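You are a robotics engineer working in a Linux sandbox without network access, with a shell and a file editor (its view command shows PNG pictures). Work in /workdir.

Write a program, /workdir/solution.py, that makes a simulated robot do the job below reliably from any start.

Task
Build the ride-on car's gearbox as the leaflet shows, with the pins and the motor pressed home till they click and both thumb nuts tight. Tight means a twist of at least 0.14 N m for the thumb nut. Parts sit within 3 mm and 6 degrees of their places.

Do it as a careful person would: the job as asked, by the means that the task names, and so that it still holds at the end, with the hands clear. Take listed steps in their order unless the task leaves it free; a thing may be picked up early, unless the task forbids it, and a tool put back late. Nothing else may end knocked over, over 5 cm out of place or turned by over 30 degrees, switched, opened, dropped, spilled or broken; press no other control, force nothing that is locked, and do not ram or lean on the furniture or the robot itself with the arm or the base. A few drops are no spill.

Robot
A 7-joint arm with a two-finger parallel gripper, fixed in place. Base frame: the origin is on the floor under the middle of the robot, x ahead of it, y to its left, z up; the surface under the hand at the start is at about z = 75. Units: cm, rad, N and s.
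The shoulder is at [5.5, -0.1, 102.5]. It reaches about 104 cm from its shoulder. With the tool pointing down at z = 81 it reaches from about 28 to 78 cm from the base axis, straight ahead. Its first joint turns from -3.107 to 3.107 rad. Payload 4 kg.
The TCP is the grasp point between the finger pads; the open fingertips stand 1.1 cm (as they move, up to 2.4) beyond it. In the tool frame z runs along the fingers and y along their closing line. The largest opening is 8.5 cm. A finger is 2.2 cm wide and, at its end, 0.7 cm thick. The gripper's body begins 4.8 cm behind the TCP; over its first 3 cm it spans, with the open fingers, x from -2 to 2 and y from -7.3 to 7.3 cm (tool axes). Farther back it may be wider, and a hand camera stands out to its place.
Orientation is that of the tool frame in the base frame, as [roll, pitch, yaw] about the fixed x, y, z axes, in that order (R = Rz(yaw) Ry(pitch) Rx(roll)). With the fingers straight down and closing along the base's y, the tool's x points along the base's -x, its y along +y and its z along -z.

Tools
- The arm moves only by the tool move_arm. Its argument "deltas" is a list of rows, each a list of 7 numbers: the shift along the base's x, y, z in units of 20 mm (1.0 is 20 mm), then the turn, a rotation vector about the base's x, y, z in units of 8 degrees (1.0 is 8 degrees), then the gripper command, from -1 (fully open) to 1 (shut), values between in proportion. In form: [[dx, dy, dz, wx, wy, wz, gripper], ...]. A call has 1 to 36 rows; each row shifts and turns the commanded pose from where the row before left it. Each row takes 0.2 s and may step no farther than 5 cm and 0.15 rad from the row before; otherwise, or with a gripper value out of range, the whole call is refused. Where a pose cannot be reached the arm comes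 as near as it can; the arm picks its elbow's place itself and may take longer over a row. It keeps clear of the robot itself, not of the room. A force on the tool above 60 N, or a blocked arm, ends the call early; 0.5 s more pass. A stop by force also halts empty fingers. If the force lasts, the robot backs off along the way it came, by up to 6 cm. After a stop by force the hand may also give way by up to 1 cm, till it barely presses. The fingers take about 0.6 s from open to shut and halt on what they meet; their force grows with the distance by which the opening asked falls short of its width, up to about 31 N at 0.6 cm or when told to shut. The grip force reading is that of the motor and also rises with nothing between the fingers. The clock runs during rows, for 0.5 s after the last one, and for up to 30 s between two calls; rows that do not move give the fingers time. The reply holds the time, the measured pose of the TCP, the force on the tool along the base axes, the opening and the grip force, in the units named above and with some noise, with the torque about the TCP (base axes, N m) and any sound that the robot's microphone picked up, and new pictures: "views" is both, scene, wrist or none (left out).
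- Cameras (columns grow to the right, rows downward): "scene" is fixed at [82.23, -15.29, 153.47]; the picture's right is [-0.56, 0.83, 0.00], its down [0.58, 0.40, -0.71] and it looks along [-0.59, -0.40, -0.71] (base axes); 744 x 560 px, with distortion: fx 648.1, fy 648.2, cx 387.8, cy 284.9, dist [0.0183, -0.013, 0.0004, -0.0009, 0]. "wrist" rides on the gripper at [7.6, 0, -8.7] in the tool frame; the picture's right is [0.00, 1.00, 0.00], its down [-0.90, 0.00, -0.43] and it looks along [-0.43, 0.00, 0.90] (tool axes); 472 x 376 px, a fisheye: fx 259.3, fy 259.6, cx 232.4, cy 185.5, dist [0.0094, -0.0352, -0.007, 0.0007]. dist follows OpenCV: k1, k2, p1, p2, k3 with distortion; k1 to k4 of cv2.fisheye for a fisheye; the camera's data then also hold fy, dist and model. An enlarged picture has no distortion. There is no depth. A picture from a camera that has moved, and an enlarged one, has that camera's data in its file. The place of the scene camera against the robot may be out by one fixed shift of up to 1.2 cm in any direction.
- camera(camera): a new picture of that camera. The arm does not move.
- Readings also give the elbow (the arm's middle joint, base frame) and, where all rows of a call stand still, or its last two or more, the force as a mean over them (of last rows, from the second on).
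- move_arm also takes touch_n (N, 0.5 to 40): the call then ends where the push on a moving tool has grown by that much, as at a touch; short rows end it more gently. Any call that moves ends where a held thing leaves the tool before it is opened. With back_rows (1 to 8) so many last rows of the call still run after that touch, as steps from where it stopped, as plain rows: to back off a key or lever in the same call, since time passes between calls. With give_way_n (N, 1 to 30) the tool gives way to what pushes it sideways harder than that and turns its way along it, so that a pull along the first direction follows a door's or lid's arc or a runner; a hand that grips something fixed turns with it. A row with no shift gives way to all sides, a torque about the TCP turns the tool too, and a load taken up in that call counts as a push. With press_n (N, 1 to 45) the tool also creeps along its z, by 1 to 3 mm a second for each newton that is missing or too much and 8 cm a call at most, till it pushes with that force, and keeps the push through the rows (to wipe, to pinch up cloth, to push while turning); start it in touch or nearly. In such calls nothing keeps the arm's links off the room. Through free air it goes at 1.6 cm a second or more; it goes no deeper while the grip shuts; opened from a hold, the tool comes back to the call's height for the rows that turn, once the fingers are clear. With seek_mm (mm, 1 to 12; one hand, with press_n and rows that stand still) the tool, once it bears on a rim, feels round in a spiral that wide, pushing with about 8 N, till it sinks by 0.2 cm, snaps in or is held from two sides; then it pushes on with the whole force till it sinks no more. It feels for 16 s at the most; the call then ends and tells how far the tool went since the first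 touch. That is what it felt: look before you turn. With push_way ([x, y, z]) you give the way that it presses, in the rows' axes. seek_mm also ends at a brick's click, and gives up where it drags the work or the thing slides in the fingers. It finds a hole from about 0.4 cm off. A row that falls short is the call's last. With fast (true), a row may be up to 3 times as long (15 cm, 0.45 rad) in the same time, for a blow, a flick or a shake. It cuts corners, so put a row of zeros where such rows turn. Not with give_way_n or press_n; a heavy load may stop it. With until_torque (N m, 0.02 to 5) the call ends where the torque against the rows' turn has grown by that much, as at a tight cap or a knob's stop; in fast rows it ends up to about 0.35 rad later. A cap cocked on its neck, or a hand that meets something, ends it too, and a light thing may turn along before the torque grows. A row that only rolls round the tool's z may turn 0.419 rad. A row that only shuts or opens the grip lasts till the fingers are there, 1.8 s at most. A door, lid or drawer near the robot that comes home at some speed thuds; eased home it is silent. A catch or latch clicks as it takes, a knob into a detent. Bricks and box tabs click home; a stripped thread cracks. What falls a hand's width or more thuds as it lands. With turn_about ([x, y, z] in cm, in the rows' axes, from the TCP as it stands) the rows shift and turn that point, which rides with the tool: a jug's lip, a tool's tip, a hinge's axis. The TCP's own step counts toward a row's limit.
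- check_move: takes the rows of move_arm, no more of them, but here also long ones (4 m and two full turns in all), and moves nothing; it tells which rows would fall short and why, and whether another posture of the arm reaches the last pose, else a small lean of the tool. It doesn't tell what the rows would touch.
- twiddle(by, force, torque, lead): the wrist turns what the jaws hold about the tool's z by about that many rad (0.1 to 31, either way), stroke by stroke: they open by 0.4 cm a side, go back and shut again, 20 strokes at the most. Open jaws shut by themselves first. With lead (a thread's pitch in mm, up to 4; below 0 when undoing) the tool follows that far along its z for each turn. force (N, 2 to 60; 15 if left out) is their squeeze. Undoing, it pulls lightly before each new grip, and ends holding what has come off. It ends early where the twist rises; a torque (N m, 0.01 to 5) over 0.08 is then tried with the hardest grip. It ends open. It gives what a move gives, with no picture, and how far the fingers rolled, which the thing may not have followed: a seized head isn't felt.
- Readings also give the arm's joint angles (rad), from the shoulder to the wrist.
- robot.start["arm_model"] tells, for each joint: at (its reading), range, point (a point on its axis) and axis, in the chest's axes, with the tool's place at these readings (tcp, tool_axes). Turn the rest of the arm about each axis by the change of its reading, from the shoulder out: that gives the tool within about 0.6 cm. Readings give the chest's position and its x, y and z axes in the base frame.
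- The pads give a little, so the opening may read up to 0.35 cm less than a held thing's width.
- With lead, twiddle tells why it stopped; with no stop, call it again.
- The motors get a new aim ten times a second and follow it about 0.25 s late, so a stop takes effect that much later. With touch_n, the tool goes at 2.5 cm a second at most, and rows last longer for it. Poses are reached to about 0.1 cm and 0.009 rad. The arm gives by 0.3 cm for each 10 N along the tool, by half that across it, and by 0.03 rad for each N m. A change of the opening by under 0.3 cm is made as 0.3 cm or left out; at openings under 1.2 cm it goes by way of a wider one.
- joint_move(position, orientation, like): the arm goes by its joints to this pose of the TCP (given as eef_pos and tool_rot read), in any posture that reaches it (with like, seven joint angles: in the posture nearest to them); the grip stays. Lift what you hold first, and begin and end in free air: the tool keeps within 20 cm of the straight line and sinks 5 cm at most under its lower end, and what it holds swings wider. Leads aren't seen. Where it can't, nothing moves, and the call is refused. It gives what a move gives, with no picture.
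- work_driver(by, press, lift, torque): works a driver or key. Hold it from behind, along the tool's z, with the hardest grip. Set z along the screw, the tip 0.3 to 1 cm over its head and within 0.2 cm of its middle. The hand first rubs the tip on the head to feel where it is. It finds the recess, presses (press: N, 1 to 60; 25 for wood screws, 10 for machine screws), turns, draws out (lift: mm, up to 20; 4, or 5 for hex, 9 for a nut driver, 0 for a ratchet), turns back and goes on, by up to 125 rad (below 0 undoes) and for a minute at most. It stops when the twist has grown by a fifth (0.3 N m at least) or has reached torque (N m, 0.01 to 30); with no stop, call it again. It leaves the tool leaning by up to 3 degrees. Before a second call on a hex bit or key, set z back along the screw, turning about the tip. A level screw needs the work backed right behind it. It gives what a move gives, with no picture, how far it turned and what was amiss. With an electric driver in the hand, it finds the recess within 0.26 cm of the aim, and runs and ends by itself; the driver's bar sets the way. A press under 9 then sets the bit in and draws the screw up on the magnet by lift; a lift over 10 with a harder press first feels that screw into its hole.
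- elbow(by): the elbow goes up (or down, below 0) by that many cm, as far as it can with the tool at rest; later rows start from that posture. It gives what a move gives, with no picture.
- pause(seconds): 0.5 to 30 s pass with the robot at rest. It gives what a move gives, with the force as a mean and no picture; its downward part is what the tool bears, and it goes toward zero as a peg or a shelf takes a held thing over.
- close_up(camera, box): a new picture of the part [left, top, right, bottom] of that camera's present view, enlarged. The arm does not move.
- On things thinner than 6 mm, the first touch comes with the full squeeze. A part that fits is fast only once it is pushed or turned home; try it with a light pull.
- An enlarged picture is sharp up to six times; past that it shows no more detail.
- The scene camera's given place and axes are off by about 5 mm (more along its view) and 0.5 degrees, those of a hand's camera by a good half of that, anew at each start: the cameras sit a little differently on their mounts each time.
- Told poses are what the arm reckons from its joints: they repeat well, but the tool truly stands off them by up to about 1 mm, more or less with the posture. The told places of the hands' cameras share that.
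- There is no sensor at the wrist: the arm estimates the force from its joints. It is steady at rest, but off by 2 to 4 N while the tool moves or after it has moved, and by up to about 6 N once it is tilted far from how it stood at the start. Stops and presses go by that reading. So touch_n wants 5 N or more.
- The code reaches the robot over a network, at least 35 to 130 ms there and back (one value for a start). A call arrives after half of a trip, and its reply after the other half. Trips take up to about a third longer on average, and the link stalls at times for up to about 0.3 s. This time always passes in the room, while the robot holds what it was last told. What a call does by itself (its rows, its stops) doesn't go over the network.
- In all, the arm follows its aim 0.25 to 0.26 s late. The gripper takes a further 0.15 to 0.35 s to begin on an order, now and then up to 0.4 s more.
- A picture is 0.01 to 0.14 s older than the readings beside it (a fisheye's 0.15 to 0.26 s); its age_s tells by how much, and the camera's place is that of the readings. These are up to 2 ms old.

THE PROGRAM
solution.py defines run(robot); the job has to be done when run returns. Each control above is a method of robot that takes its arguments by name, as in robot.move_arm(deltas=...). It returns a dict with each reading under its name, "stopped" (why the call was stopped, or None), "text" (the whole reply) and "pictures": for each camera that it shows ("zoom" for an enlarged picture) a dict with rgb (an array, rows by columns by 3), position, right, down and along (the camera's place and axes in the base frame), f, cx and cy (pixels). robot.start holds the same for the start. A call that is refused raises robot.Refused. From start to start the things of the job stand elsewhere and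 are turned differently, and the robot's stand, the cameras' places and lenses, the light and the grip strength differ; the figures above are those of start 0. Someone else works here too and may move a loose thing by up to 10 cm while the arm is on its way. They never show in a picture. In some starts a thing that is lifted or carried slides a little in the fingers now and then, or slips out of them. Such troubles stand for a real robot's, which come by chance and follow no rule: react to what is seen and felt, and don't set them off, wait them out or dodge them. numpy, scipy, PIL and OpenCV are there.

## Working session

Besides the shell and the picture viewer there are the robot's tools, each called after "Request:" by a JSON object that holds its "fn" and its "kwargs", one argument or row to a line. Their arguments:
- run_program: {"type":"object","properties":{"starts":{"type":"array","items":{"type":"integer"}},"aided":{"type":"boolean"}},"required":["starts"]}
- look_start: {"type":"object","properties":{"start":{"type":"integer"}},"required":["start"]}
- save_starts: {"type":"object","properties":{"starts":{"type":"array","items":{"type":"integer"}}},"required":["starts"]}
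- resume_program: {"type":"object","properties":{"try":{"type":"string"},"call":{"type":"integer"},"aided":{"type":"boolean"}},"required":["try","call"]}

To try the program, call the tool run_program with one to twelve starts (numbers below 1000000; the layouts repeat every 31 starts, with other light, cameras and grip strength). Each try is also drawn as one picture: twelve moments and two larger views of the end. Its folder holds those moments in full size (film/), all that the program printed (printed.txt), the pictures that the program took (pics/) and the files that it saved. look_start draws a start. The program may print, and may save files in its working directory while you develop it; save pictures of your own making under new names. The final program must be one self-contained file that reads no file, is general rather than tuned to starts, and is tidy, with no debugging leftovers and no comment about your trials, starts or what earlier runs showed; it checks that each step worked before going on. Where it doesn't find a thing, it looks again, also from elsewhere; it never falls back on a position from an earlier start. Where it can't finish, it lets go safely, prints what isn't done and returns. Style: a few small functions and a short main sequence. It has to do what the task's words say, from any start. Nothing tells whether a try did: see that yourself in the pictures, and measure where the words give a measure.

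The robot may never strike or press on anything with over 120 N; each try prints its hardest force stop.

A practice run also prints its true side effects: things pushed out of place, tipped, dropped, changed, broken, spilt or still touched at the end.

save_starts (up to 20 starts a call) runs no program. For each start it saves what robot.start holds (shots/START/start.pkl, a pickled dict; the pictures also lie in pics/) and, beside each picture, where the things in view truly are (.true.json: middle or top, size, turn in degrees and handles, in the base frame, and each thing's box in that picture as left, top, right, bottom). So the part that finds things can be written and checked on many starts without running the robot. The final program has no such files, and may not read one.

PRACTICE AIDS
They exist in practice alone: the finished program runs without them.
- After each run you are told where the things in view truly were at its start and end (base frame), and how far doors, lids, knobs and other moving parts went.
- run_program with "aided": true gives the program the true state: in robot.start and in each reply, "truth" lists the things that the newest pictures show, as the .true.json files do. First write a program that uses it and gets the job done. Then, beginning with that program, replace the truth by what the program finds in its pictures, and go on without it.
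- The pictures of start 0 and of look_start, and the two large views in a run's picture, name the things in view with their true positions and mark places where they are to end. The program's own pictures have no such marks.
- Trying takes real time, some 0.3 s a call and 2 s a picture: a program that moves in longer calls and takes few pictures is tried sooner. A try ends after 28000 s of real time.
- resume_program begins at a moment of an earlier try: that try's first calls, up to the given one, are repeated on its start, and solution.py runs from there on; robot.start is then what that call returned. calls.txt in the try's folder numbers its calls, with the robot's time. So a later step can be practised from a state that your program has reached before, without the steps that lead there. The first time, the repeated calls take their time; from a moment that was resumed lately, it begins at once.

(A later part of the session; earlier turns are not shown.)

```bash
cd /workdir; cat dev/src/3_arm.py; cat dev/build.py; cat dev/sub.py; ls dev
```

```text
# ---------------------------------------------------------------- the arm

SHOULDER = np.array([6, 0, 102.5])
UPPER_ARM, FOREARM, HAND = 42.08, 31.44, 30.95
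LENS = np.array([7.63, 0, -8.68])
LENS_POSE = pose(LENS) @ about(Y, -.4448) @ about(Z, np.pi / 2)
SAFE_Z = BOARD_Z + 8.4      # above the studs and all that stands on the board
GIVE = .06                  # cm for each N with which the tool bears down
ROOM = 3.0                  # a gap this wide counts as free


def wrist_of(tools):
    return point(tools, (0, 0, -HAND)) - SHOULDER


def heading_of(vectors):
    return np.arctan2(vectors[..., 1], vectors[..., 0])


def strain(tools):
    """How awkward tool poses are for the arm with its elbow up; infinite out of reach."""
    wrist = wrist_of(tools)
    span = norm(wrist, axis=-1)
    cosine = (span ** 2 + FOREARM ** 2 - UPPER_ARM ** 2) / (2 * span * FOREARM)
    slope = np.arccos(wrist[..., 2] / span) + np.arccos(np.clip(cosine, -1, 1))
    hand = inv(about(Z, heading_of(wrist)) @ about(Y, slope)) @ tools
    roll = np.arctan(hand[..., 1, 2] / (hand[..., 0, 2] + 1e-9))
    hand = about(Z, -roll) @ hand
    bend = np.arctan2(hand[..., 0, 2], hand[..., 2, 2])
    twist = heading_of(-(about(Y, -bend) @ hand)[..., 0])
    reached = ((span > 26.3) & (span < 71.7) & (abs(bend) < 1.9) & (abs(twist) < 2.7)
               & (norm((tools[..., :3, 3] - SHOULDER)[..., :2], axis=-1) > 20))
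    cost = .05 * twist ** 4 / 4 + .4 * roll ** 2 + 2 * np.maximum(.35 - bend, 0) + .2 * np.maximum(span - 68, 0)
    return np.where(reached, cost, np.inf)


def posture(tool):
    """A tool pose as position, lean, and twist against the arm's heading."""
    lean = swing(-Z, tool[:3, 2])
    twist = heading_of((pose(turn=-lean) @ tool)[:, 0]) - heading_of(wrist_of(tool))
    return np.r_[tool[:3, 3], lean, (twist + np.pi) % (2 * np.pi) - np.pi]


def tools_at(postures):
    """The tool poses of postures, drawn in or pushed out to where the arm reaches."""
    tools = pose(postures[:, :3], postures[:, 3:6]) @ DOWN
    wrist = wrist_of(tools)
    flat, rise = norm(wrist[:, :2], axis=1), wrist[:, 2]
    wanted = np.clip(flat, np.sqrt(np.maximum(26 ** 2 - rise ** 2, 225)), np.sqrt(72 ** 2 - rise ** 2))
    tools[:, :2, 3] += wrist[:, :2] * (wanted / flat - 1)[:, None]
    return tools @ about(Z, -heading_of(wrist) - postures[:, 6])


def eased(change, step):
    """Fractions of a move that starts and ends gently, in rows of about step at the most."""
    rows = int(1.5 * max(norm(change[:3]) / step, norm(change[3:]) / .13)) + 1
    return (1 - np.cos(np.linspace(0, np.pi, rows + 1)[1:, None])) / 2


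def leg(start, end):
    return start + eased(end - start, 3.5) * (end - start)


def clearance(points, tools, bodies):
    """For each tool pose, the least gap between points that ride with it and the bodies."""
    cloud = apply(tools, points)
    gaps = np.full(cloud.shape[:-1], ROOM)
    for body in bodies:
        near = norm(cloud - body.centre, axis=-1) < body.shape.radius + ROOM
        gaps[near] = np.minimum(gaps[near], body.distance(cloud[near]))
    return gaps.min(-1)


def crowding(gaps, least=.1):
    return np.where(gaps > least, .3 / np.maximum(gaps, least) - .3 / ROOM, np.inf)


class Arm:
    """The robot, with the pose that it was last told, what it holds and its cameras."""

    def __init__(self, robot):
        self.robot, self.lenses = robot, robot.start['pictures']
        self.cameras = {'wrist': Camera(), 'scene': Camera()}
        self.load, self.opening, self.clicked = None, 8.5, False
        self.read(robot.start)
        self.aim = self.tool

    def read(self, reply):
        self.reply, self.width = reply, reply['grip_width']
        self.tool = pose(reply['eef_pos'], Rotation.from_euler('xyz', reply['tool_rot']).as_rotvec())
        self.clicked |= 'snap' in reply['text']

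    @property
    def lag(self):
        """How far the tool stands above where it was told to go."""
        return self.tool[2, 3] - self.aim[2, 3]

    @property
    def bearing(self):
        """The force with which the tool bears down, by how much the arm gives."""
        return self.lag / GIVE

    def call(self, control, **arguments):
        """Uses a control that moves the arm by itself; tells why it stopped."""
        self.read(getattr(self.robot, control)(**arguments))
        self.aim = self.tool
        return self.reply['stopped'] or ''

    def follow(self, path, hold=1, **options):
        """Goes through tool poses; tells whether a touch ended the move early."""
        steps, last = [], self.aim
        for target in list(path) + [path[-1]] * hold:
            change, last = difference(last, target), target
            count = int(max(norm(change[:3]) / 4.8, norm(change[3:]) / .145)) + 1
            steps += [change / count] * count
        for first in range(0, len(steps), 36):
            rows = [[*(step[:3] / 2), *np.degrees(step[3:] / 8), 1 - self.opening / 4.25]
                    for step in steps[first:first + 36]]
            self.read(self.robot.move_arm(deltas=np.array(rows).tolist(), **options))
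            if self.reply['stopped']:
                break
        stopped = self.reply['stopped'] or ''
        self.aim = self.tool if stopped else last
        if self.load and (self.width < .2 or 'left the tool' in stopped):
            self.let_go(fall=self.load.where(self.tool)[2, 3] - BOARD_Z)
            raise Setback('it slipped out of the fingers')
        if stopped and 'as much as was ask' not in stopped:
            raise Setback(stopped)
        return bool(stopped)

    def glide(self, target, step=1.0, **options):
        """Goes straight to a pose."""
        change = difference(self.aim, target)
        return self.follow([nudged(self.aim, part * change) for part in eased(change, step)], **options)

    def grip(self, opening):
        self.opening = min(opening, 8.5)
        self.follow([self.aim], hold=2)

    def let_go(self, fall=0):
        self.load.pose, self.load.held, self.load = raised(self.load.where(self.tool), -fall), False, None

    def outline(self):
        """Points on the hand and on what it holds, in the tool frame."""
        points = hand_shape(round(min(max(self.width, self.opening), 8.5), 1)).skin
        return np.r_[points, apply(self.load.pose, self.load.shape.skin)] if self.load else points

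    def travel(self, target, obstacles):
        """Goes to a pose: straight if it is close by, else up, over the things on the board and down."""
        if norm(difference(self.aim, target) * [1, 1, 0, 8, 8, 8]) < 1:
            self.glide(target)
        else:
            self.follow([*self.route(target, obstacles), target])
        miss = norm(difference(self.tool, target) * np.repeat([1, 15], 3))
        if miss > .17:
            self.aim = self.tool
            if miss > .6:
                raise Setback('the arm did not get there')
            self.glide(target)

    def route(self, target, obstacles):
        start, end, points = posture(self.aim), posture(target), self.outline()
        start[6] += 2 * np.pi * round((self.reply['joint angles'][6] - start[6]) / (2 * np.pi))
        routes = []
        for extra, power in ((0, 1), (0, 3), (0, .4), (8, 1), (8, 3), (8, .4), (18, 1)):
            parts = np.r_[[[0]], eased(end - start, 3.5)]
            over = start + (end - start) * parts ** np.repeat([1, power], [3, 4])
            lowest = apply(tools_at(over), points)[..., 2].min(1)
            over[:, 2] += np.maximum(SAFE_Z + extra - lowest, 0)
            routes.append((clearance(points, tools_at(over), obstacles).min(), over))
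            if routes[-1][0] > 1:
                break
        over = max(routes, key=lambda route: route[0])[1]
        return tools_at(np.r_[leg(start, over[0]), over[1:], leg(over[-1], end)])

    def settle(self, target, local):
        """Goes to a pose, and repeats small moves till a point of the tool frame is right over its place."""
        wanted = point(target, local)
        for attempt in range(6):
            self.glide(target, step=.4, hold=0)
            miss = (wanted - point(self.tool, local)) * [1, 1, 0]
            if norm(miss) < .03 + .005 * attempt:
                break
            target = pose(.7 * miss) @ target
        self.aim = raised(self.aim, self.lag)

    def eye(self, name, tool):
        """The true pose of a camera."""
        lens = self.lenses[name]
        axes = Rotation.from_matrix(np.c_[lens['right'], lens['down'], lens['along']]).as_rotvec()
        return (tool @ LENS_POSE if name == 'wrist' else pose(lens['position'], axes)) @ self.cameras[name].pose

    def zoom(self, name, target, half):
        """An enlarged picture round a point, in a list that is empty if the camera does not cover it."""
        lens, local = self.lenses[name], point(inv(self.eye(name, self.tool)), target)
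        off_axis = np.arctan2(norm(local[:2]), local[2])
        spread = off_axis if name == 'wrist' else np.tan(min(off_axis, 1.5))
        pixel = [lens['cx'], lens['cy']] + lens['f'] * spread * local[:2] / (norm(local[:2]) + 1e-9)
        size, half = lens['rgb'].shape[1::-1], max(20, lens['f'] * np.arctan(half / norm(local)))
        low, high = np.clip(pixel - half, 0, size), np.clip(pixel + half, 0, size)
        if (high - low).min() < 25:
            return []
        picture = self.robot.close_up(camera=name, box=np.r_[low, high].astype(int).tolist())['pictures']['zoom']
        return [View(picture, self.cameras[name], self.tool, self.width)]


import sys,glob
src=''.join(open(f).read() for f in sorted(glob.glob('/workdir/dev/src/*.py')))
open('/workdir/dev/clean.py','w').write(src)
opt=dict(a.split('=') for a in sys.argv[1:] if '=' in a)
if 'final' not in sys.argv: src+='\nOPT = %r\n'%opt+open('/workdir/dev/hooks.py').read()+(open('/workdir/dev/'+opt['extra']).read() if 'extra' in opt else '')
open('/workdir/solution.py','w').write(src); compile(src,'s','exec')
V='/workdir/dev/src/2_vision.py'; M='/workdir/dev/src/1_models.py'; A='/workdir/dev/src/3_arm.py'; J='/workdir/dev/src/4_job.py'; H='/workdir/dev/hooks.py'
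def sub(f,a,b):
    s=open(f).read(); assert s.count(a)==1,(f,a,s.count(a)); open(f,'w').write(s.replace(a,b))
def func(f,name,new):
    "replace a top-level def/class (or an indented method if new starts with spaces)"
    import re
    s=open(f).read(); ind=re.match(' *',new).group()
    m=re.search(r'^%s(def|class) %s\b.*?(?=^ {0,%d}[^\s)]|\Z)'%(ind,name,len(ind)),s[:],re.S|re.M) 
    i=m.start(); rest=s[i:].split('\n'); n=1
    while n<len(rest) and (not rest[n].strip() or rest[n].startswith(ind+' ')): n+=1
    while not rest[n-1].strip(): n-=1
    tail='\n'.join(rest[n:])
    s=s[:i]+(new.rstrip('\n')+'\n'+tail if new.strip() else tail.lstrip('\n')); open(f,'w').write(s)
a_hold.py
b_chk.py
b_col.py
b_cov.py
b_find.py
b_gap.py
b_grasp.py
b_hold.py
b_insp.py
b_mot.py
b_pin.py
b_surv.py
build.py
clean.py
e1.py
e2.py
e3.py
e4.py
e5.py
e6.py
e7.py
g_case.py
g_cover.py
g_cover2.py
g_fix.py
g_mot.py
g_parts.py
geo.py
he14.pkl
hooks.py
lg.sh
lib0.py
mont.py
off.py
src
src_019
sub.py
t_spot.py
v_pin.py
x_data.py
x_drop.py
x_pin.py
x_pin2.py
x_settle.py
```

```bash
cd /workdir; sed -n 1,430p dev/src/4_job.py
```

```text
# ---------------------------------------------------------------- the things of the job

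# A part starts to go in with its origin at the mouth, a point of the base. It is measured at
# the height hover, has caught at the depth bite, for which it may take some force, and is
# home at the depth travel.
Seat = namedtuple('Seat', 'base mouth travel bite hover force', defaults=(.3, .7, 5))
Grasp = namedtuple('Grasp', 'tool width cost')

PLAY = 1.3      # how much wider than a part the fingers open
MISSES = [(0, 0)] * 3 + [(r * np.cos(a), r * np.sin(a)) for r, a in grid([.1, .18], 2 * circle(5))]


class Cell:
    """The arm and what is known of the things round it."""

    def __init__(self, robot):
        self.arm = Arm(robot)
        self.board, self.fittings = Body('board', BOARD), Body('fittings', FITTINGS)
        self.case, self.leaflet = Body('case', CASE), Body('leaflet', LEAFLET)
        self.pins = [Body(f'pin {n + 1}', PIN, Seat(self.case, boss, boss[2] - .3, .3, 1.3, 12))
                     for n, boss in enumerate(BOSSES)]
        gears = [Body(name, shape, Seat(pin, (0, 0, 5.2), 5.5 - boss[2]))
                 for (name, shape), pin, boss in zip(GEARS.items(), self.pins, BOSSES)]
        self.cover = Body('cover', COVER, Seat(self.case, (0, 0, 3.68), 1.55, .4))
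        nuts = [Body(f'thumb nut {n + 1}', NUT, Seat(self.case, (*stud, 7.1), 1.2, .45))
                for n, stud in enumerate(STUDS)]
        motor = Body('motor', MOTOR, Seat(self.cover, (*MOTOR_AXIS, 3.77), 1.85, 1.0, 1.4))
        self.parts = [*self.pins, *gears, self.cover, *nuts, motor]
        self.to_do, self.first_views = list(self.parts), []
        self.misses, self.luck = 0, np.random.default_rng(0)

    @property
    def world(self):
        return [body for body in (self.board, self.fittings, self.case, self.leaflet, *self.parts)
                if body.pose is not None]

    @property
    def housing(self):
        return [self.case] if self.cover in self.to_do else [self.case, self.cover]

    def obstacles(self, *but):
        return [body for body in self.world if not body.held and body not in but]

    def go(self, target):
        self.arm.travel(target, self.obstacles())


def mouth_of(part):
    return point(part.seat.base.pose, part.seat.mouth)


def depth_of(part, tool):
    return mouth_of(part)[2] - part.where(tool)[2, 3]


def home_of(cell, part):
    return pose(mouth_of(part) - part.seat.travel * Z - cell.case.pose[:3, 3]) @ cell.case.pose


def engaged(part):
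    """Whether a part that is not held stands in its seat, if not yet home."""
    return (norm((part.pose[:3, 3] - mouth_of(part))[:2]) < .3 and tilt(part.pose) < .1
            and part.seat.bite - .15 < depth_of(part, None) < part.seat.travel + .4)


def at_home(part):
    return engaged(part) and depth_of(part, None) > part.seat.travel - .22


# ---------------------------------------------------------------- finding things

def viewpoints(target, distance, twists, leans):
    """Tool poses from which the wrist camera sees a point, clear above the fingers."""
    twist, lean = grid(twists, leans).T
    turns = about(Z, heading_of(target - SHOULDER)) @ about(Y, -lean) @ about(Z, twist) @ DOWN
    return pose(target - point(turns, LENS + distance * np.array([-.2, 0, .98]))) @ turns


def look(cell, target, distance, half, sides=(0,), twists=np.arange(-2, 2.1, .5), slant=0):
    """Wrist pictures of a point, taken about from above and from places side by side."""
    tools = viewpoints(target, distance, twists, np.arange(-.6, 1, .1))
    stations = tools[:, None] @ pose(np.multiply.outer(sides, Y))
    rays = tools[:, :3, :3] @ [-.2, 0, .98]
    outward = np.arcsin(rays[:, :2] @ (target - SHOULDER)[:2] / norm((target - SHOULDER)[:2]))
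    gaps = clearance(cell.arm.outline(), stations, cell.obstacles())
    cost = (strain(stations) + crowding(gaps, 1)).max(1) + 4 * (outward - slant) ** 2 + .1 * abs(
        np.array([posture(tool)[6] for tool in tools]))
    if not np.isfinite(cost.min()):
        raise Setback('there is no place to look from')
    views = []
    for station in stations[cost.argmin()]:
        cell.go(station)
        views += cell.arm.zoom('wrist', target, half)
    return views


def spot_case(cell):
    """Finds the case roughly in the scene camera's picture."""
    arm, case = cell.arm, cell.case
    view, = arm.zoom('scene', point(arm.eye('scene', None), 100 * Z), 200)
    results = [(0, None)]
    for _, spot in colour_spots(view, CASE, pose(BOARD_Z * Z), ((-40, 80), (-80, 80))):
        if 28 < norm((spot - SHOULDER)[:2]) < 72:
            guesses = resting(CASE, about(Z, circle(60)), spot, 0)
            results.append((search([view], case, [], guesses, 4, spread=LEVEL), case.pose))
    score, case.pose = max(results, key=lambda result: result[0])
    return score > FOUND / 2


def measure_case(cell):
    """Measures the case, and with it the wrist camera's error, from four sides."""
    case, camera, centre = cell.case, cell.arm.cameras['wrist'], cell.case.centre - 2 * Z
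    views = look(cell, centre, 30, 13, twists=[0])
    if search(views, case, [], case.pose @ about(Z, circle(2)), 3, spread=LEVEL) < FOUND:
        return False
    centre, rough, results = case.centre - 2 * Z, case.pose, []
    for twist, distance, slant in ((-1.6, 22, 0), (1.6, 22, 0), (0, 22, -.35)):
        views += look(cell, centre, distance, 10.5, twists=[twist], slant=slant)
    for depth in (-.8, -.4, 0, .4, .8):
        case.pose, camera.pose = rough, pose(depth * Z)
        fit(views, {case: LEVEL, camera: (.3, .3, .3, .01, .01, .01)}, [case], jump=1.2)
        results.append((agreement(views, case, [case]), case.pose, camera.pose))
    score, case.pose, camera.pose = max(results, key=lambda result: result[0])
    return score > FOUND


def find_case(cell):
    """Finds the case; where the arm may hide it, swings the arm aside and looks again."""
    arm, start = cell.arm, posture(cell.arm.tool)
    arm.call('elbow', by=30)
    for turn in (.7, -.7, 0):
        if spot_case(cell) and measure_case(cell):
            cell.board.pose = cell.fittings.pose = cell.case.pose
            return
        cell.case.pose = None
        heading = heading_of(start[:3] - SHOULDER) + turn
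        cell.go(about(Z, heading) @ pose((38, 0, 108)) @ DOWN)
    raise Impasse('the case was not found')


def overview(cell):
    """Wrist pictures that cover the board and its surroundings."""
    cell.arm.opening = 8.5
    stations = apply(cell.board.pose, grid([-33, -11, 11, 33], [2], [0]))
    return [view for station in stations for view in look(cell, station, 42, 25)]


def measure_bench(cell, views):
    """Measures the board, its colour, the scene camera's error and the leaflet."""
    arm, board = cell.arm, cell.board
    fit(views, {board: (.3, .3, .01, .001, .001, .02)}, cell.world, reaches=(.5, .3, .2))
    cell.fittings.pose = board.pose
    scene = arm.zoom('scene', board.pose[:3, 3], 45)
    wood = apply(board.pose, grid(np.arange(-30, 30), np.arange(-12, 12), [0]))
    for group in (views, scene):
        colours = [sample(view.log, view.project(wood)[0][None])[0, view.covers(view.project(wood)[0])]
                   for view in group]
        group[0].camera.wood = np.median(chroma(np.concatenate(colours)), 0)
    fit(scene + arm.zoom('scene', cell.case.centre, 11),
        {cell.case: STILL, scene[0].camera: (.8, .8, .8, .01, .01, .01)}, cell.world, jump=2.5)
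    guess = board.pose @ pose((16, 17.5, -BOARD_THICKNESS), (1.067, 0, 0))
    cell.leaflet.pose = guess
    search(scene + views, cell.leaflet, cell.world, guess[None], 14, spread=(3, 3, .3, .05, .02, .05))


def ways_to_rest(cell, part, spot, reach):
    """Sets of guesses at a part's pose near a spot, each after its bonus and with its reach, rise and spread."""
    shape, pin = part.shape, part.shape is PIN
    sockets = [cell.board.pose @ pose([(*hole, 0)]) for hole in RACK if pin]
    sockets += [raised(home_of(cell, part), np.arange(0, part.seat.travel, .15))] if part is cell.to_do[0] else []
    for guesses in sockets:
        if norm(guesses[0, :2, 3] - spot[:2]) < reach:
            yield .2, guesses, 0, 0, UPRIGHT
    for level in (0, CASE_FLOOR, -BOARD_THICKNESS, RACK_TOP) if pin else ():
        yield -.2, resting(shape, attitudes([90], 144)[:72], spot, level), reach, 0, LEVEL
        yield -.2, resting(shape, attitudes([0], 1), spot, level), reach, 0, UPRIGHT
    skin = np.concatenate([apply(body.pose, body.shape.skin) for body in cell.obstacles(part, cell.leaflet)])
    top = skin[norm((skin - spot)[:, :2], axis=1) < reach + shape.radius, 2].max(initial=BOARD_Z) - BOARD_Z
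    turns = attitudes(np.arange(7, 85, 7), 48) if pin else attitudes(np.linspace(0, 180, 15), 24)
    for level in np.arange(-.6, min(top, 2 if pin else 6) + .5, 2):
        guesses = resting(shape, turns if shape.symmetric else about(Z, circle(60)), spot, level)
        yield -.4 if pin else -.06 * (level + .6), guesses, reach, 1, LOOSE


def examine(cell, part, views, spot, reaches):
    """Searches pictures for a part near a spot, on the bench or on top of other things."""
    for reach in reaches:
        results = []
        for bonus, *way in ways_to_rest(cell, part, spot, reach):
            results.append((search(views, part, cell.world, *way, lambda: doubt(cell, part)) + bonus, part.pose))
            if results[-1][0] > SURE:
                break
        score, part.pose = max(results, key=lambda result: result[0])
        spot = part.centre
    if part.shape is COVER:
        leans = pose(spot, grid(*[np.linspace(-.3, .3, 7)] * 2, [0])) @ pose(-spot)
        score = search(views, part, cell.world, leans @ part.pose, 1, 1, doubt=lambda: doubt(cell, part))
    return score


def astray(cell, spot):
    """How far a spot is from the board and the strip of table round it."""
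    return max(0, *abs(point(inv(cell.board.pose), spot)[:2] - (0, 1.5)) - (37, 17))


def room_round(cell, part, *but):
    """The gap between a part and the nearest other thing."""
    skin = apply(part.pose, part.shape.skin)
    return min(body.distance(skin).min() for body in cell.obstacles(part, *but))


def doubt(cell, part):
    """How much it speaks against a pose that it floats, lies in another thing or is that of a like part."""
    taken = any(body.shape is part.shape and norm(body.centre - part.centre) < 1 for body in cell.obstacles(part))
    return 9 * taken + .3 * max(0, abs(room_round(cell, part)) / (.15 if part.shape is PIN else .5) - 1)


def leads(cell, views, part):
    """The spots that have a part's colour, each after its strength, the strongest first."""
    known, found = cell.obstacles(part, cell.board) if part.shape.colour else [], []
    blobs = [blob for view in views
             for blob in colour_spots(view, part.shape, cell.board.pose, ((-50, 50), (-26, 28)), known)]
    for strength, spot in sorted(blobs, key=lambda blob: .03 * astray(cell, blob[1]) - blob[0]):
        if astray(cell, spot) < 10 and all(norm(spot - other) > max(2, part.shape.radius) for _, other in found):
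            found.append((strength, spot))
    return found[:9]


def facing(views, spot):
    """The one or two views that show a spot best."""
    near = sorted(views, key=lambda view: norm(view.project(spot)[0] - view.size / 2))
    return near[:1 + near[1].covers(near[1].project(spot)[0][0], 30)]


def survey(cell, views, part):
    """The rough poses in which pictures from afar may show a part, the likeliest first."""
    found, part.pose = [(FOUND, None)], None
    reaches = [4.5, 2] if part.shape is MOTOR else [2 + part.shape.radius / 3]
    for strength, spot in leads(cell, views, part):
        if max(score for score, _ in found) > SURE + 2 * strength:
            break
        score = examine(cell, part, facing(views, spot), spot, reaches)
        found.append((score + 2 * strength - .1 * astray(cell, part.centre), part.pose))
    return [place for _, place in sorted(found, key=lambda result: -result[0])]


def inspect(cell, part):
    """Measures a part from close by; tells whether it is still about where it was."""
    spot, size = part.centre, part.shape.radius
    views = [view for sides, slant in (((0,), .65), ((-10, 10), .25))
             for view in look(cell, spot, 21 + size / 2, size + 2.5, sides, slant=slant)]
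    if examine(cell, part, views, spot, [2]) < PLAIN:
        return False
    fit(views, {part: (.3, .3, .3, .1, .1, .1)}, cell.world, reaches=FINE[1:])
    if tilt(part.pose) < .2:
        straighten(views, part, cell.world)
    return True


def whereabouts(cell, part):
    """Rough poses for a part: where it was last, where a new overview hints at it, then tile by tile."""
    last = cell.case.centre if part.pose is None else part.centre
    yield part.pose
    if part.shape is PIN:
        yield cell.board.pose @ pose((*RACK[cell.pins.index(part)], 0))
    views = overview(cell)
    views = views if part.shape.colour else list(map(Change, views, cell.first_views))
    yield from survey(cell, views, part)[:4]
    tiles = apply(cell.board.pose, grid(np.arange(-36, 37, 9), np.arange(-12, 16, 9), [0]))
    for close in (False, True):
        for tile in sorted(tiles, key=lambda tile: norm(tile - last)):
            part.pose = None
            shown = look(cell, tile, 30, 11, sides=(-8, 8), slant=.1) if close else facing(views, tile)
            if examine(cell, part, shown, tile, [6.4, 2]) > (FOUND if close else PLAIN):
                yield part.pose


def find(cell, part):
    """Looks for a part till a close inspection bears it out; tells whether one did."""
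    for part.pose in whereabouts(cell, part):
        if part.pose is not None and inspect(cell, part):
            return True
    part.pose = None
    return False


# ---------------------------------------------------------------- choosing grasps

def pad_fit(handle, leans):
    """Shifts of the pads against a handle's middle, and for each lean how poorly they hold it."""
    across, depth = grid(np.arange(-.8, .81, .2), np.arange(-.4, 1.6, .05)).T
    length = handle.high - handle.low
    line = np.linspace(-length / 2, length / 2, 40)[:, None, None]
    x, z = line * np.sin(leans)[:, None] - across, -line * np.cos(leans)[:, None] - depth
    held = np.mean((abs(x) < 1.08) & (z < 0) & (z > -3.7), 0)
    cost = 3 * (1 - held) + .6 * abs(across) + .5 * abs(depth - length / 2)
    return np.c_[across, 0 * across, depth - fingertip(handle.width)], np.where(held * length > .22, cost, np.inf)


def grasps(cell, part):
    """The grasps, as tool poses in the part's frame, that the arm can make where it lies."""
    leans, found, skin = np.radians(np.arange(-144, 145, 6)), [], apply(part.pose, part.shape.skin)
    neighbours = [body for body in cell.obstacles(part, cell.board) if body.distance(skin).min() < 1]
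    for handle in part.shape.handles:
        shifts, pad_cost = pad_fit(handle, leans)
        half, tip = (handle.width + PLAY) / 2, fingertip(handle.width)
        fingers = grid([-1.1, 0, 1.1], [-half - .7, -half, half, half + .7], tip - np.arange(0, 2.1, .5))
        tips = grid([-1.1, 1.1], [-half - .7, 0, half + .7], [tip])
        middle = handle.frame @ pose((handle.low + handle.high) / 2 * Z)
        frames = middle @ about(Z, handle.headings)[:, None] @ DOWN @ about(Y, leans)
        gaps = part.shape.distance(apply(frames[0, :, None] @ pose(shifts), fingers)).min(-1)
        pad_cost[gaps < .13] = np.inf
        slant = np.pi - tilt(part.pose @ frames)
        nearest = part.pose @ frames @ pose(shifts[pad_cost.argmin(1)])
        usable = (slant < 1.1) & np.isfinite(strain(nearest) + pad_cost.min(1))
        for heading, lean in zip(*np.nonzero(usable)):
            tools = frames[heading, lean] @ pose(shifts)
            cost = pad_cost[lean] + crowding(clearance(tips, part.pose @ tools, neighbours))
            cost[clearance(tips, part.pose @ tools, [cell.board]) < .02] = np.inf
            found.append(Grasp(tools[cost.argmin()], handle.width, cost.min() + handle.cost
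                               + 2.5 * abs(leans[lean]) + .6 * slant[heading, lean] ** 2))
    return [grasp for grasp in found if np.isfinite(grasp.cost)]


def approach_cost(cell, part, grasp):
    """What it costs to come in to a grasp and to lift the part from there."""
    hand, tool = hand_shape(round(min(grasp.width + PLAY, 8.5), 1)).skin, part.pose @ grasp.tool
    tools = np.r_[tool @ pose(np.outer([0, -2, -4], Z)), [raised(tool, 3)]]
    gaps = clearance(hand, tools, cell.obstacles(part, cell.board))
    body = clearance(hand[hand[:, 2] < -1.5], tools[:1], [part, cell.board])
    return (strain(tools) + crowding(np.minimum(gaps, body - .3))).max()


def best_seating(cell, part, held, width):
    """The cost and the turn about the upright of the best way to bring a held part home."""
    turns = about(Z, circle(24) if part.shape.symmetric else circle(1))
    tools, hand = home_of(cell, part) @ turns @ inv(held), hand_shape(round(min(width + .8, 8.5), 1)).skin
    gaps = np.minimum(*clearance(hand, raised(tools, [[0], [2]]), cell.obstacles(part)))
    scene = cell.arm.eye('scene', None)[:3, 3] - mouth_of(part)
    facing = np.cos(heading_of(tools[:, :3, 0]) - heading_of(scene))
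    cost = strain(raised(tools, [[0], [8]])).max(0) + crowding(gaps) + .8 * np.maximum(facing + .4, 0)
    return cost.min(), turns[cost.argmin()]


def choose_grasp(cell, part):
    """The best grasp from which the part can go in, else the best to set it down anew with."""
    best, seatings = Grasp(None, 0, np.inf), {}
    for grasp in sorted(grasps(cell, part), key=lambda grasp: grasp.cost):
        held = inv(grasp.tool)
        kind = tuple(held[:3, 2 * part.shape.symmetric:].round(2).flat)
        if grasp.cost > best.cost:
            break
        if kind not in seatings:
            seatings[kind] = min(best_seating(cell, part, held, grasp.width)[0], 6)
        cost = grasp.cost + seatings[kind] + cell.luck.random() * cell.misses / 3
        if cost < best.cost:
            grasp = grasp._replace(cost=cost + approach_cost(cell, part, grasp))
            best = min(best, grasp, key=lambda grasp: grasp.cost)
    return best


# ---------------------------------------------------------------- handling

def pick(cell, part):
    """Takes a part, after a last look at whether it is still there."""
    arm, ends, options = cell.arm, [part.pose], []
    if part.shape is PIN and tilt(part.pose) > .8:
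        ends.append(part.pose @ pose(2 * PIN.centre) @ DOWN)
    for part.pose in ends:
        options.append((choose_grasp(cell, part), part.pose))
    grasp, part.pose = min(options, key=lambda option: option[0].cost)
    if grasp.tool is None:
        raise Setback('the hand cannot get at it')
    arm.opening = min(grasp.width + PLAY, 8.5)
    cell.go(part.pose @ grasp.tool @ pose(-4 * Z))
    views = arm.zoom('wrist', part.centre, part.shape.radius + 1)
    fit(views, {part: (.15, .15, .04, .01, .01, .01)}, cell.world)
    if agreement(views, part, cell.world) < FAINT:
        raise Setback('it is no longer there')
    target = part.pose @ grasp.tool
    arm.glide(target, step=.45, touch_n=7)
    if norm(arm.tool[:3, 3] - target[:3, 3]) > .3:
        raise Setback('the fingers met something')
    arm.grip(0)
    if abs(arm.width - grasp.width) > .3:
        raise Setback('the fingers missed it')
    slip = (inv(arm.tool) @ target)[:3, 3] * [1, 0, 1]
    part.pose, part.held, arm.load = pose(slip) @ inv(grasp.tool), True, part
    arm.glide(raised(arm.aim, 3))


def release(arm, rise):
    """Opens the fingers a little and draws the hand back."""
    arm.glide(raised(arm.aim, arm.lag), hold=0)
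    if arm.load:
        arm.let_go()
    arm.grip(arm.width + .8)
    arm.glide(arm.aim @ pose(-rise * Z))


def free_spot(cell, part):
    """A place on the board with room round it, at an easy reach."""
    spots = apply(cell.board.pose, grid(np.arange(-27, 28, 1.5), np.arange(-7, 10, 1.5), [.5]))
    room = np.min([body.distance(spots) for body in cell.obstacles(part, cell.board)], 0)
    reach = norm((spots - SHOULDER)[:, :2], axis=1)
    return spots[np.argmax(np.minimum(room, part.shape.radius + 4) - .1 * abs(reach - 55))] - .5 * Z


def set_down(cell, part):
    """Puts a held part on a free spot, as nearly upright as the hand can lean; a pin as nearly flat."""
    arm, spot = cell.arm, free_spot(cell, part)
    heading, lean = grid(circle(18), np.linspace(-1.1, 1.1, 37)).T
    turns = about(Z, heading) @ DOWN @ about(Y, lean)
    places = spot - point(turns @ part.pose, part.shape.centre)
    places[:, 2] = spot[2] - apply(turns @ part.pose, part.shape.hull)[..., 2].min(1)
    tools, hand = pose(places) @ turns, hand_shape(round(min(arm.width + .8, 8.5), 1)).skin
    gaps = np.minimum(clearance(np.r_[hand, arm.outline()], tools, cell.obstacles(cell.board)),
                      clearance(hand[hand[:, 2] < -1.5], tools, [cell.board]) - .3)
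    askew = abs(tilt(tools @ part.pose) - np.pi / 2 * (part.shape is PIN))
    cost = strain(raised(tools, [[0], [6]])).max(0) + crowding(gaps) + 6 * askew
    if not np.isfinite(cost.min()):
        raise Setback('there is no room to set it down')
    cell.go(raised(tools[cost.argmin()], 1.5))
    arm.glide(raised(arm.aim, -1.6), step=.25, touch_n=5)
    release(arm, 4)


def seating_pose(cell, part, turn, depth, offset=(0, 0)):
    """The tool pose that has a held part at some depth in its seat."""
    place = cell.case.pose @ turn
```

```bash
cd /workdir; sed -n '431,$p' dev/src/4_job.py
```

```text
    place[:3, 3] = mouth_of(part) + [*offset, -depth]
    return place @ inv(part.pose)


def sight_seat(cell, part, turn):
    """Carries a held part to where the wrist camera sees its seat past it, and measures the seat."""
    arm, mouth = cell.arm, mouth_of(part)
    tool = seating_pose(cell, part, turn, mouth[2] - SAFE_Z)
    marks = mouth + (.4 + part.shape.radius / 3) * about(Z, circle(8))[:, :3, 0]
    hand = hand_shape(round(arm.width, 1))
    for back, way in grid([0, 2, 3.5, 5, 7, 10, 13], np.radians([180, 90, -90])):
        heading = heading_of(tool[:3, 0]) + way
        station = pose(back * np.array([np.cos(heading), np.sin(heading), 0])) @ tool
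        seen = visible(marks, point(station, LENS), [(hand, station), (part.shape, station @ part.pose)])
        if seen.all() and np.isfinite(strain(station)):
            break
    cell.go(station)
    views = arm.zoom('wrist', mouth, part.shape.radius + 1.5)
    fit(views, {part.seat.base: surroundings(cell, part)[part.seat.base]}, cell.world)
    measure_hold(cell, part)
    return views


def follow_slide(cell, part, views, slides):
    """Finds by which of these distances a part sits lower than thought; it may slide between the pads."""
    place, others = part.where(cell.arm.tool), cell.obstacles()
    patches = [Patch(view, part.shape, point(place, part.shape.centre), 1.5, others) for view in views]
    scores = [np.mean([patch.score(raised(place, -slide)) for patch in patches]) for slide in slides]
    slide = slides[np.argmax(scores - .4 * np.minimum(abs(slides), .3))]
    part.pose = inv(part.frame(cell.arm.tool)) @ raised(place, -slide)


def measure_hold(cell, part):
    """Measures how a part sits in the fingers."""
    views = cell.arm.zoom('wrist', point(part.where(cell.arm.tool), part.shape.centre), part.shape.radius + 1.2)
    fit(views, {part: np.multiply(IN_HAND, (.01, 1, .01, 1, .01, 1))}, cell.world, reaches=FINE[:2])
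    follow_slide(cell, part, views, np.arange(-.14, 1.5, .07))
    fit(views, {part: IN_HAND}, cell.world, reaches=FINE)


def scene_view(cell, target, half):
    """The scene camera's picture round a point of the gearbox, unless the arm hides the gearbox."""
    views, camera = cell.arm.zoom('scene', target, half), cell.arm.cameras['scene']
    before = camera.pose
    fit(views, {**dict.fromkeys(cell.housing, STILL), camera: SCENE_SHIFT}, cell.world)
    if views and agreement(views, cell.housing[-1], cell.world) > .1:
        return views
    camera.pose = before
    return []


def surroundings(cell, part):
    """The spreads of all that a part at its seat is measured against."""
    return {part.seat.base: STANDING, **dict.fromkeys(cell.housing, FIXED), cell.arm.cameras['scene']: SCENE_SHIFT}


def measure_gap(cell, part, seat_views):
    """Measures a held part against its seat just below it, with both cameras."""
    arm, spreads = cell.arm, {part: IN_HAND, **surroundings(cell, part)}
    centre, size = point(part.where(arm.tool), part.shape.centre), part.shape.radius + 1.2
    views = arm.zoom('wrist', centre, size) + scene_view(cell, centre - Z, size + 1.5)
    fit(seat_views + views, spreads, cell.world, reaches=FINE[:2])
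    follow_slide(cell, part, views, np.arange(-1.4, part.seat.hover, .07))
    fit(seat_views + views, spreads, cell.world, reaches=FINE)


def dragging(cell, part):
    """Whether the case has come up with a part that was drawn back from its seat."""
    case, mouth = cell.case, mouth_of(part)
    views, resting = cell.arm.zoom('wrist', mouth, 7) + cell.arm.zoom('scene', mouth, 7), case.pose
    fit(views, {case: (.2, .2, .3, .05, .05, .02)}, cell.world, reaches=(.5, .4, .25, .15, .1))
    rise, case.pose = point(case.pose @ inv(resting), mouth)[2] - mouth[2], resting
    return rise > .25


def push(arm, distance, force):
    """Lowers the tool in steps till it has gone that far, bears that force or something clicks."""
    floor = arm.tool[2, 3] - distance
    while arm.tool[2, 3] > floor and arm.bearing < force and not arm.clicked:
        step = np.clip(min(arm.tool[2, 3] - floor, (force - arm.bearing) * GIVE) + .03, .1, .6)
        arm.follow(raised(arm.aim, -step * np.array([.4, .8, 1])), hold=0)


def lower(arm, part, depth, force):
    """Pushes a held part toward a depth in its seat, and tells how deep it got."""
    push(arm, depth - depth_of(part, arm.tool), force)
    return depth_of(part, arm.tool)


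def enter(cell, part, turn):
    """Brings a held part into the mouth of its seat, measuring anew after each miss."""
    arm, seat = cell.arm, part.seat
    for miss, offset in enumerate(MISSES):
        if miss % 2 == 0:
            seat_views = sight_seat(cell, part, turn)
        cell.go(seating_pose(cell, part, turn, -seat.hover))
        measure_gap(cell, part, seat_views)
        arm.settle(seating_pose(cell, part, turn, -seat.hover, offset), part.pose[:3, 3])
        depth = lower(arm, part, seat.bite, seat.force)
        if depth >= seat.bite or arm.clicked:
            return
        if depth < -.15:
            part.pose = inv(arm.tool) @ raised(part.where(arm.tool), max(depth, -.5))
        arm.glide(raised(arm.aim, arm.lag + .55), step=.3)
        if dragging(cell, part):
            arm.glide(raised(arm.aim, -.55), step=.3)
            return
    raise Setback('it does not go in')


def slide_home(arm, part, depth):
    """Lowers a held part to a depth; where teeth stand on teeth, lifts it clear and turns it a little."""
    arm.glide(raised(arm.aim, min(0, depth_of(part, arm.aim) - depth + 1)), step=.3, touch_n=6)
    for turn in np.radians([8, 8, 8, -32, -8, -8, 28, -8, 16, -24]):
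        if lower(arm, part, depth + .05, 6) > depth - .2 or part.shape in (COVER, NUT):
            return
        arm.glide(raised(arm.aim, arm.lag + .15), hold=0)
        axis = pose(part.where(arm.aim)[:3, 3])
        arm.glide(axis @ about(Z, turn) @ inv(axis) @ arm.aim, hold=0)
    raise Setback('its teeth do not mesh')


def check(cell, part):
    """Makes sure that a part that was just let go is in its seat: by its click, or else by pictures."""
    if cell.arm.clicked:
        part.pose = home_of(cell, part)
        return
    size, spreads = part.shape.radius + 1.5, {part: (.15, .15, .3, .02, .02, .02), **surroundings(cell, part)}
    views = cell.arm.zoom('wrist', part.centre, size) + scene_view(cell, part.centre, size + 1.5)
    fit(views, spreads, cell.world)
    follow_slide(cell, part, views, np.arange(-1.4, .7, .07))
    fit(views, spreads, cell.world, reaches=FINE)
    if agreement(views, part, cell.world) < FAINT or not engaged(part):
        raise Setback('it does not stand in its seat')


def insert(cell, part, turn):
    arm, seat = cell.arm, part.seat
    enter(cell, part, turn)
    if part.shape is not PIN:
        slide_home(arm, part, seat.travel - (.55 if part.shape is NUT else .15 if part.shape is MOTOR else 0))
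    if part.shape in (PIN, MOTOR):
        lower(arm, part, seat.travel + .3, 18)
    release(arm, 4.5)
    part.pose[2, 3] = max(part.pose[2, 3], mouth_of(part)[2] - seat.travel)
    check(cell, part)


def stand_over(cell, part, height, opening):
    """Brings the fingertips straight down over a part's axis, to some height above its foot."""
    arm = cell.arm
    tools = pose(point(part.pose, height * Z) + fingertip(opening) * Z) @ about(Z, circle(24)) @ DOWN
    gaps = clearance(hand_shape(opening).skin, tools, cell.obstacles(part))
    twists = np.array([posture(tool)[6] for tool in tools])
    target = tools[np.argmin(strain(tools) - 3 * np.minimum(gaps, 1) + abs(twists))]
    arm.opening = opening
    cell.go(raised(target, 2.5))
    arm.settle(raised(target, 1), (0, 0, 0))
    arm.glide(raised(arm.aim, -1), step=.25, touch_n=7)


def press_home(cell, part):
    """Presses a part that has not yet clicked with the shut fingertips."""
    arm = cell.arm
    left = part.seat.travel - depth_of(part, None)
    stand_over(cell, part, part.shape.hull[:, 2].max() + .3, 0)
    push(arm, left + .9, 28)
    arm.glide(raised(arm.tool, 4))
    check(cell, part)
    if not arm.clicked:
        raise Setback('it has not clicked')


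def tighten(cell, nut):
    """Runs a thumb nut down its stud till the twist reaches 0.2 N m."""
    arm = cell.arm
    nut.pose[:3, 3] = mouth_of(nut) - nut.seat.travel * Z
    for _ in range(4):
        stand_over(cell, nut, .95, 3.2)
        stopped = arm.call('twiddle', by=31, force=15, torque=.2, lead=.8)
        arm.opening = max(arm.width, 3.2)
        arm.glide(raised(arm.aim, 3.5))
        if stopped:
            break
    check(cell, nut)
    if 'torque asked for' not in stopped:
        raise Setback('it is not tight')


def attempt(cell, part):
    """One go at a part; tells whether it is home."""
    hemmed_in = False
    if not part.held:
        if not find(cell, part):
            raise Impasse(f'the {part.name} was not found')
        hemmed_in = part.shape is PIN and tilt(part.pose) > .2 and room_round(cell, part, cell.board) < .5
        if not (at_home(part) or engaged(part) and part.shape in (PIN, NUT)):
            pick(cell, part)
    if part.held:
        cost, turn = best_seating(cell, part, part.pose, cell.arm.width)
        if hemmed_in or not np.isfinite(cost):
            set_down(cell, part)
            return False
        cell.arm.clicked = False
        insert(cell, part, turn)
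    if part.shape is NUT:
        tighten(cell, part)
    elif part.shape in (PIN, MOTOR) and not cell.arm.clicked:
        press_home(cell, part)
    return at_home(part)


def clear_hand(cell, keep=False):
    """Draws the hand up, after setting down what it holds unless that is to be kept."""
    arm = cell.arm
    for last_try in (False, False, True):
        try:
            if last_try or not arm.load:
                release(arm, 0)
            elif not keep:
                set_down(cell, arm.load)
            cell.go(raised(arm.aim, max(0, SAFE_Z + 6 - arm.aim[2, 3])))
            return
        except Setback as setback:
            print(f'clearing the hand: {setback}')


def install(cell, part):
    cell.arm.clicked = False
    for cell.misses in range(10):
        try:
            if attempt(cell, part):
                return
        except Setback as setback:
            print(f'{part.name}: {setback}')
        clear_hand(cell, keep=cell.misses % 2 == 0)
    raise Impasse(f'the {part.name} is not in place')


def prepare(cell):
    find_case(cell)
    views = cell.first_views = overview(cell)
    measure_bench(cell, views)
    for pin, hole in zip(cell.pins, RACK):
        pin.pose = cell.board.pose @ pose((*hole, 0))
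    for part in cell.parts[len(cell.pins):]:
        part.pose = survey(cell, views, part)[0]
    for part in cell.parts:
        if part.pose is None or part.shape is MOTOR:
            find(cell, part)


def run(robot):
    cell = Cell(robot)
    try:
        prepare(cell)
        while cell.to_do:
            install(cell, cell.to_do[0])
            cell.to_do.pop(0)
    except (Impasse, Setback, robot.Refused) as trouble:
        print(f'Stopped: {trouble}. Not done:', ', '.join(part.name for part in cell.to_do))
    clear_hand(cell)
```

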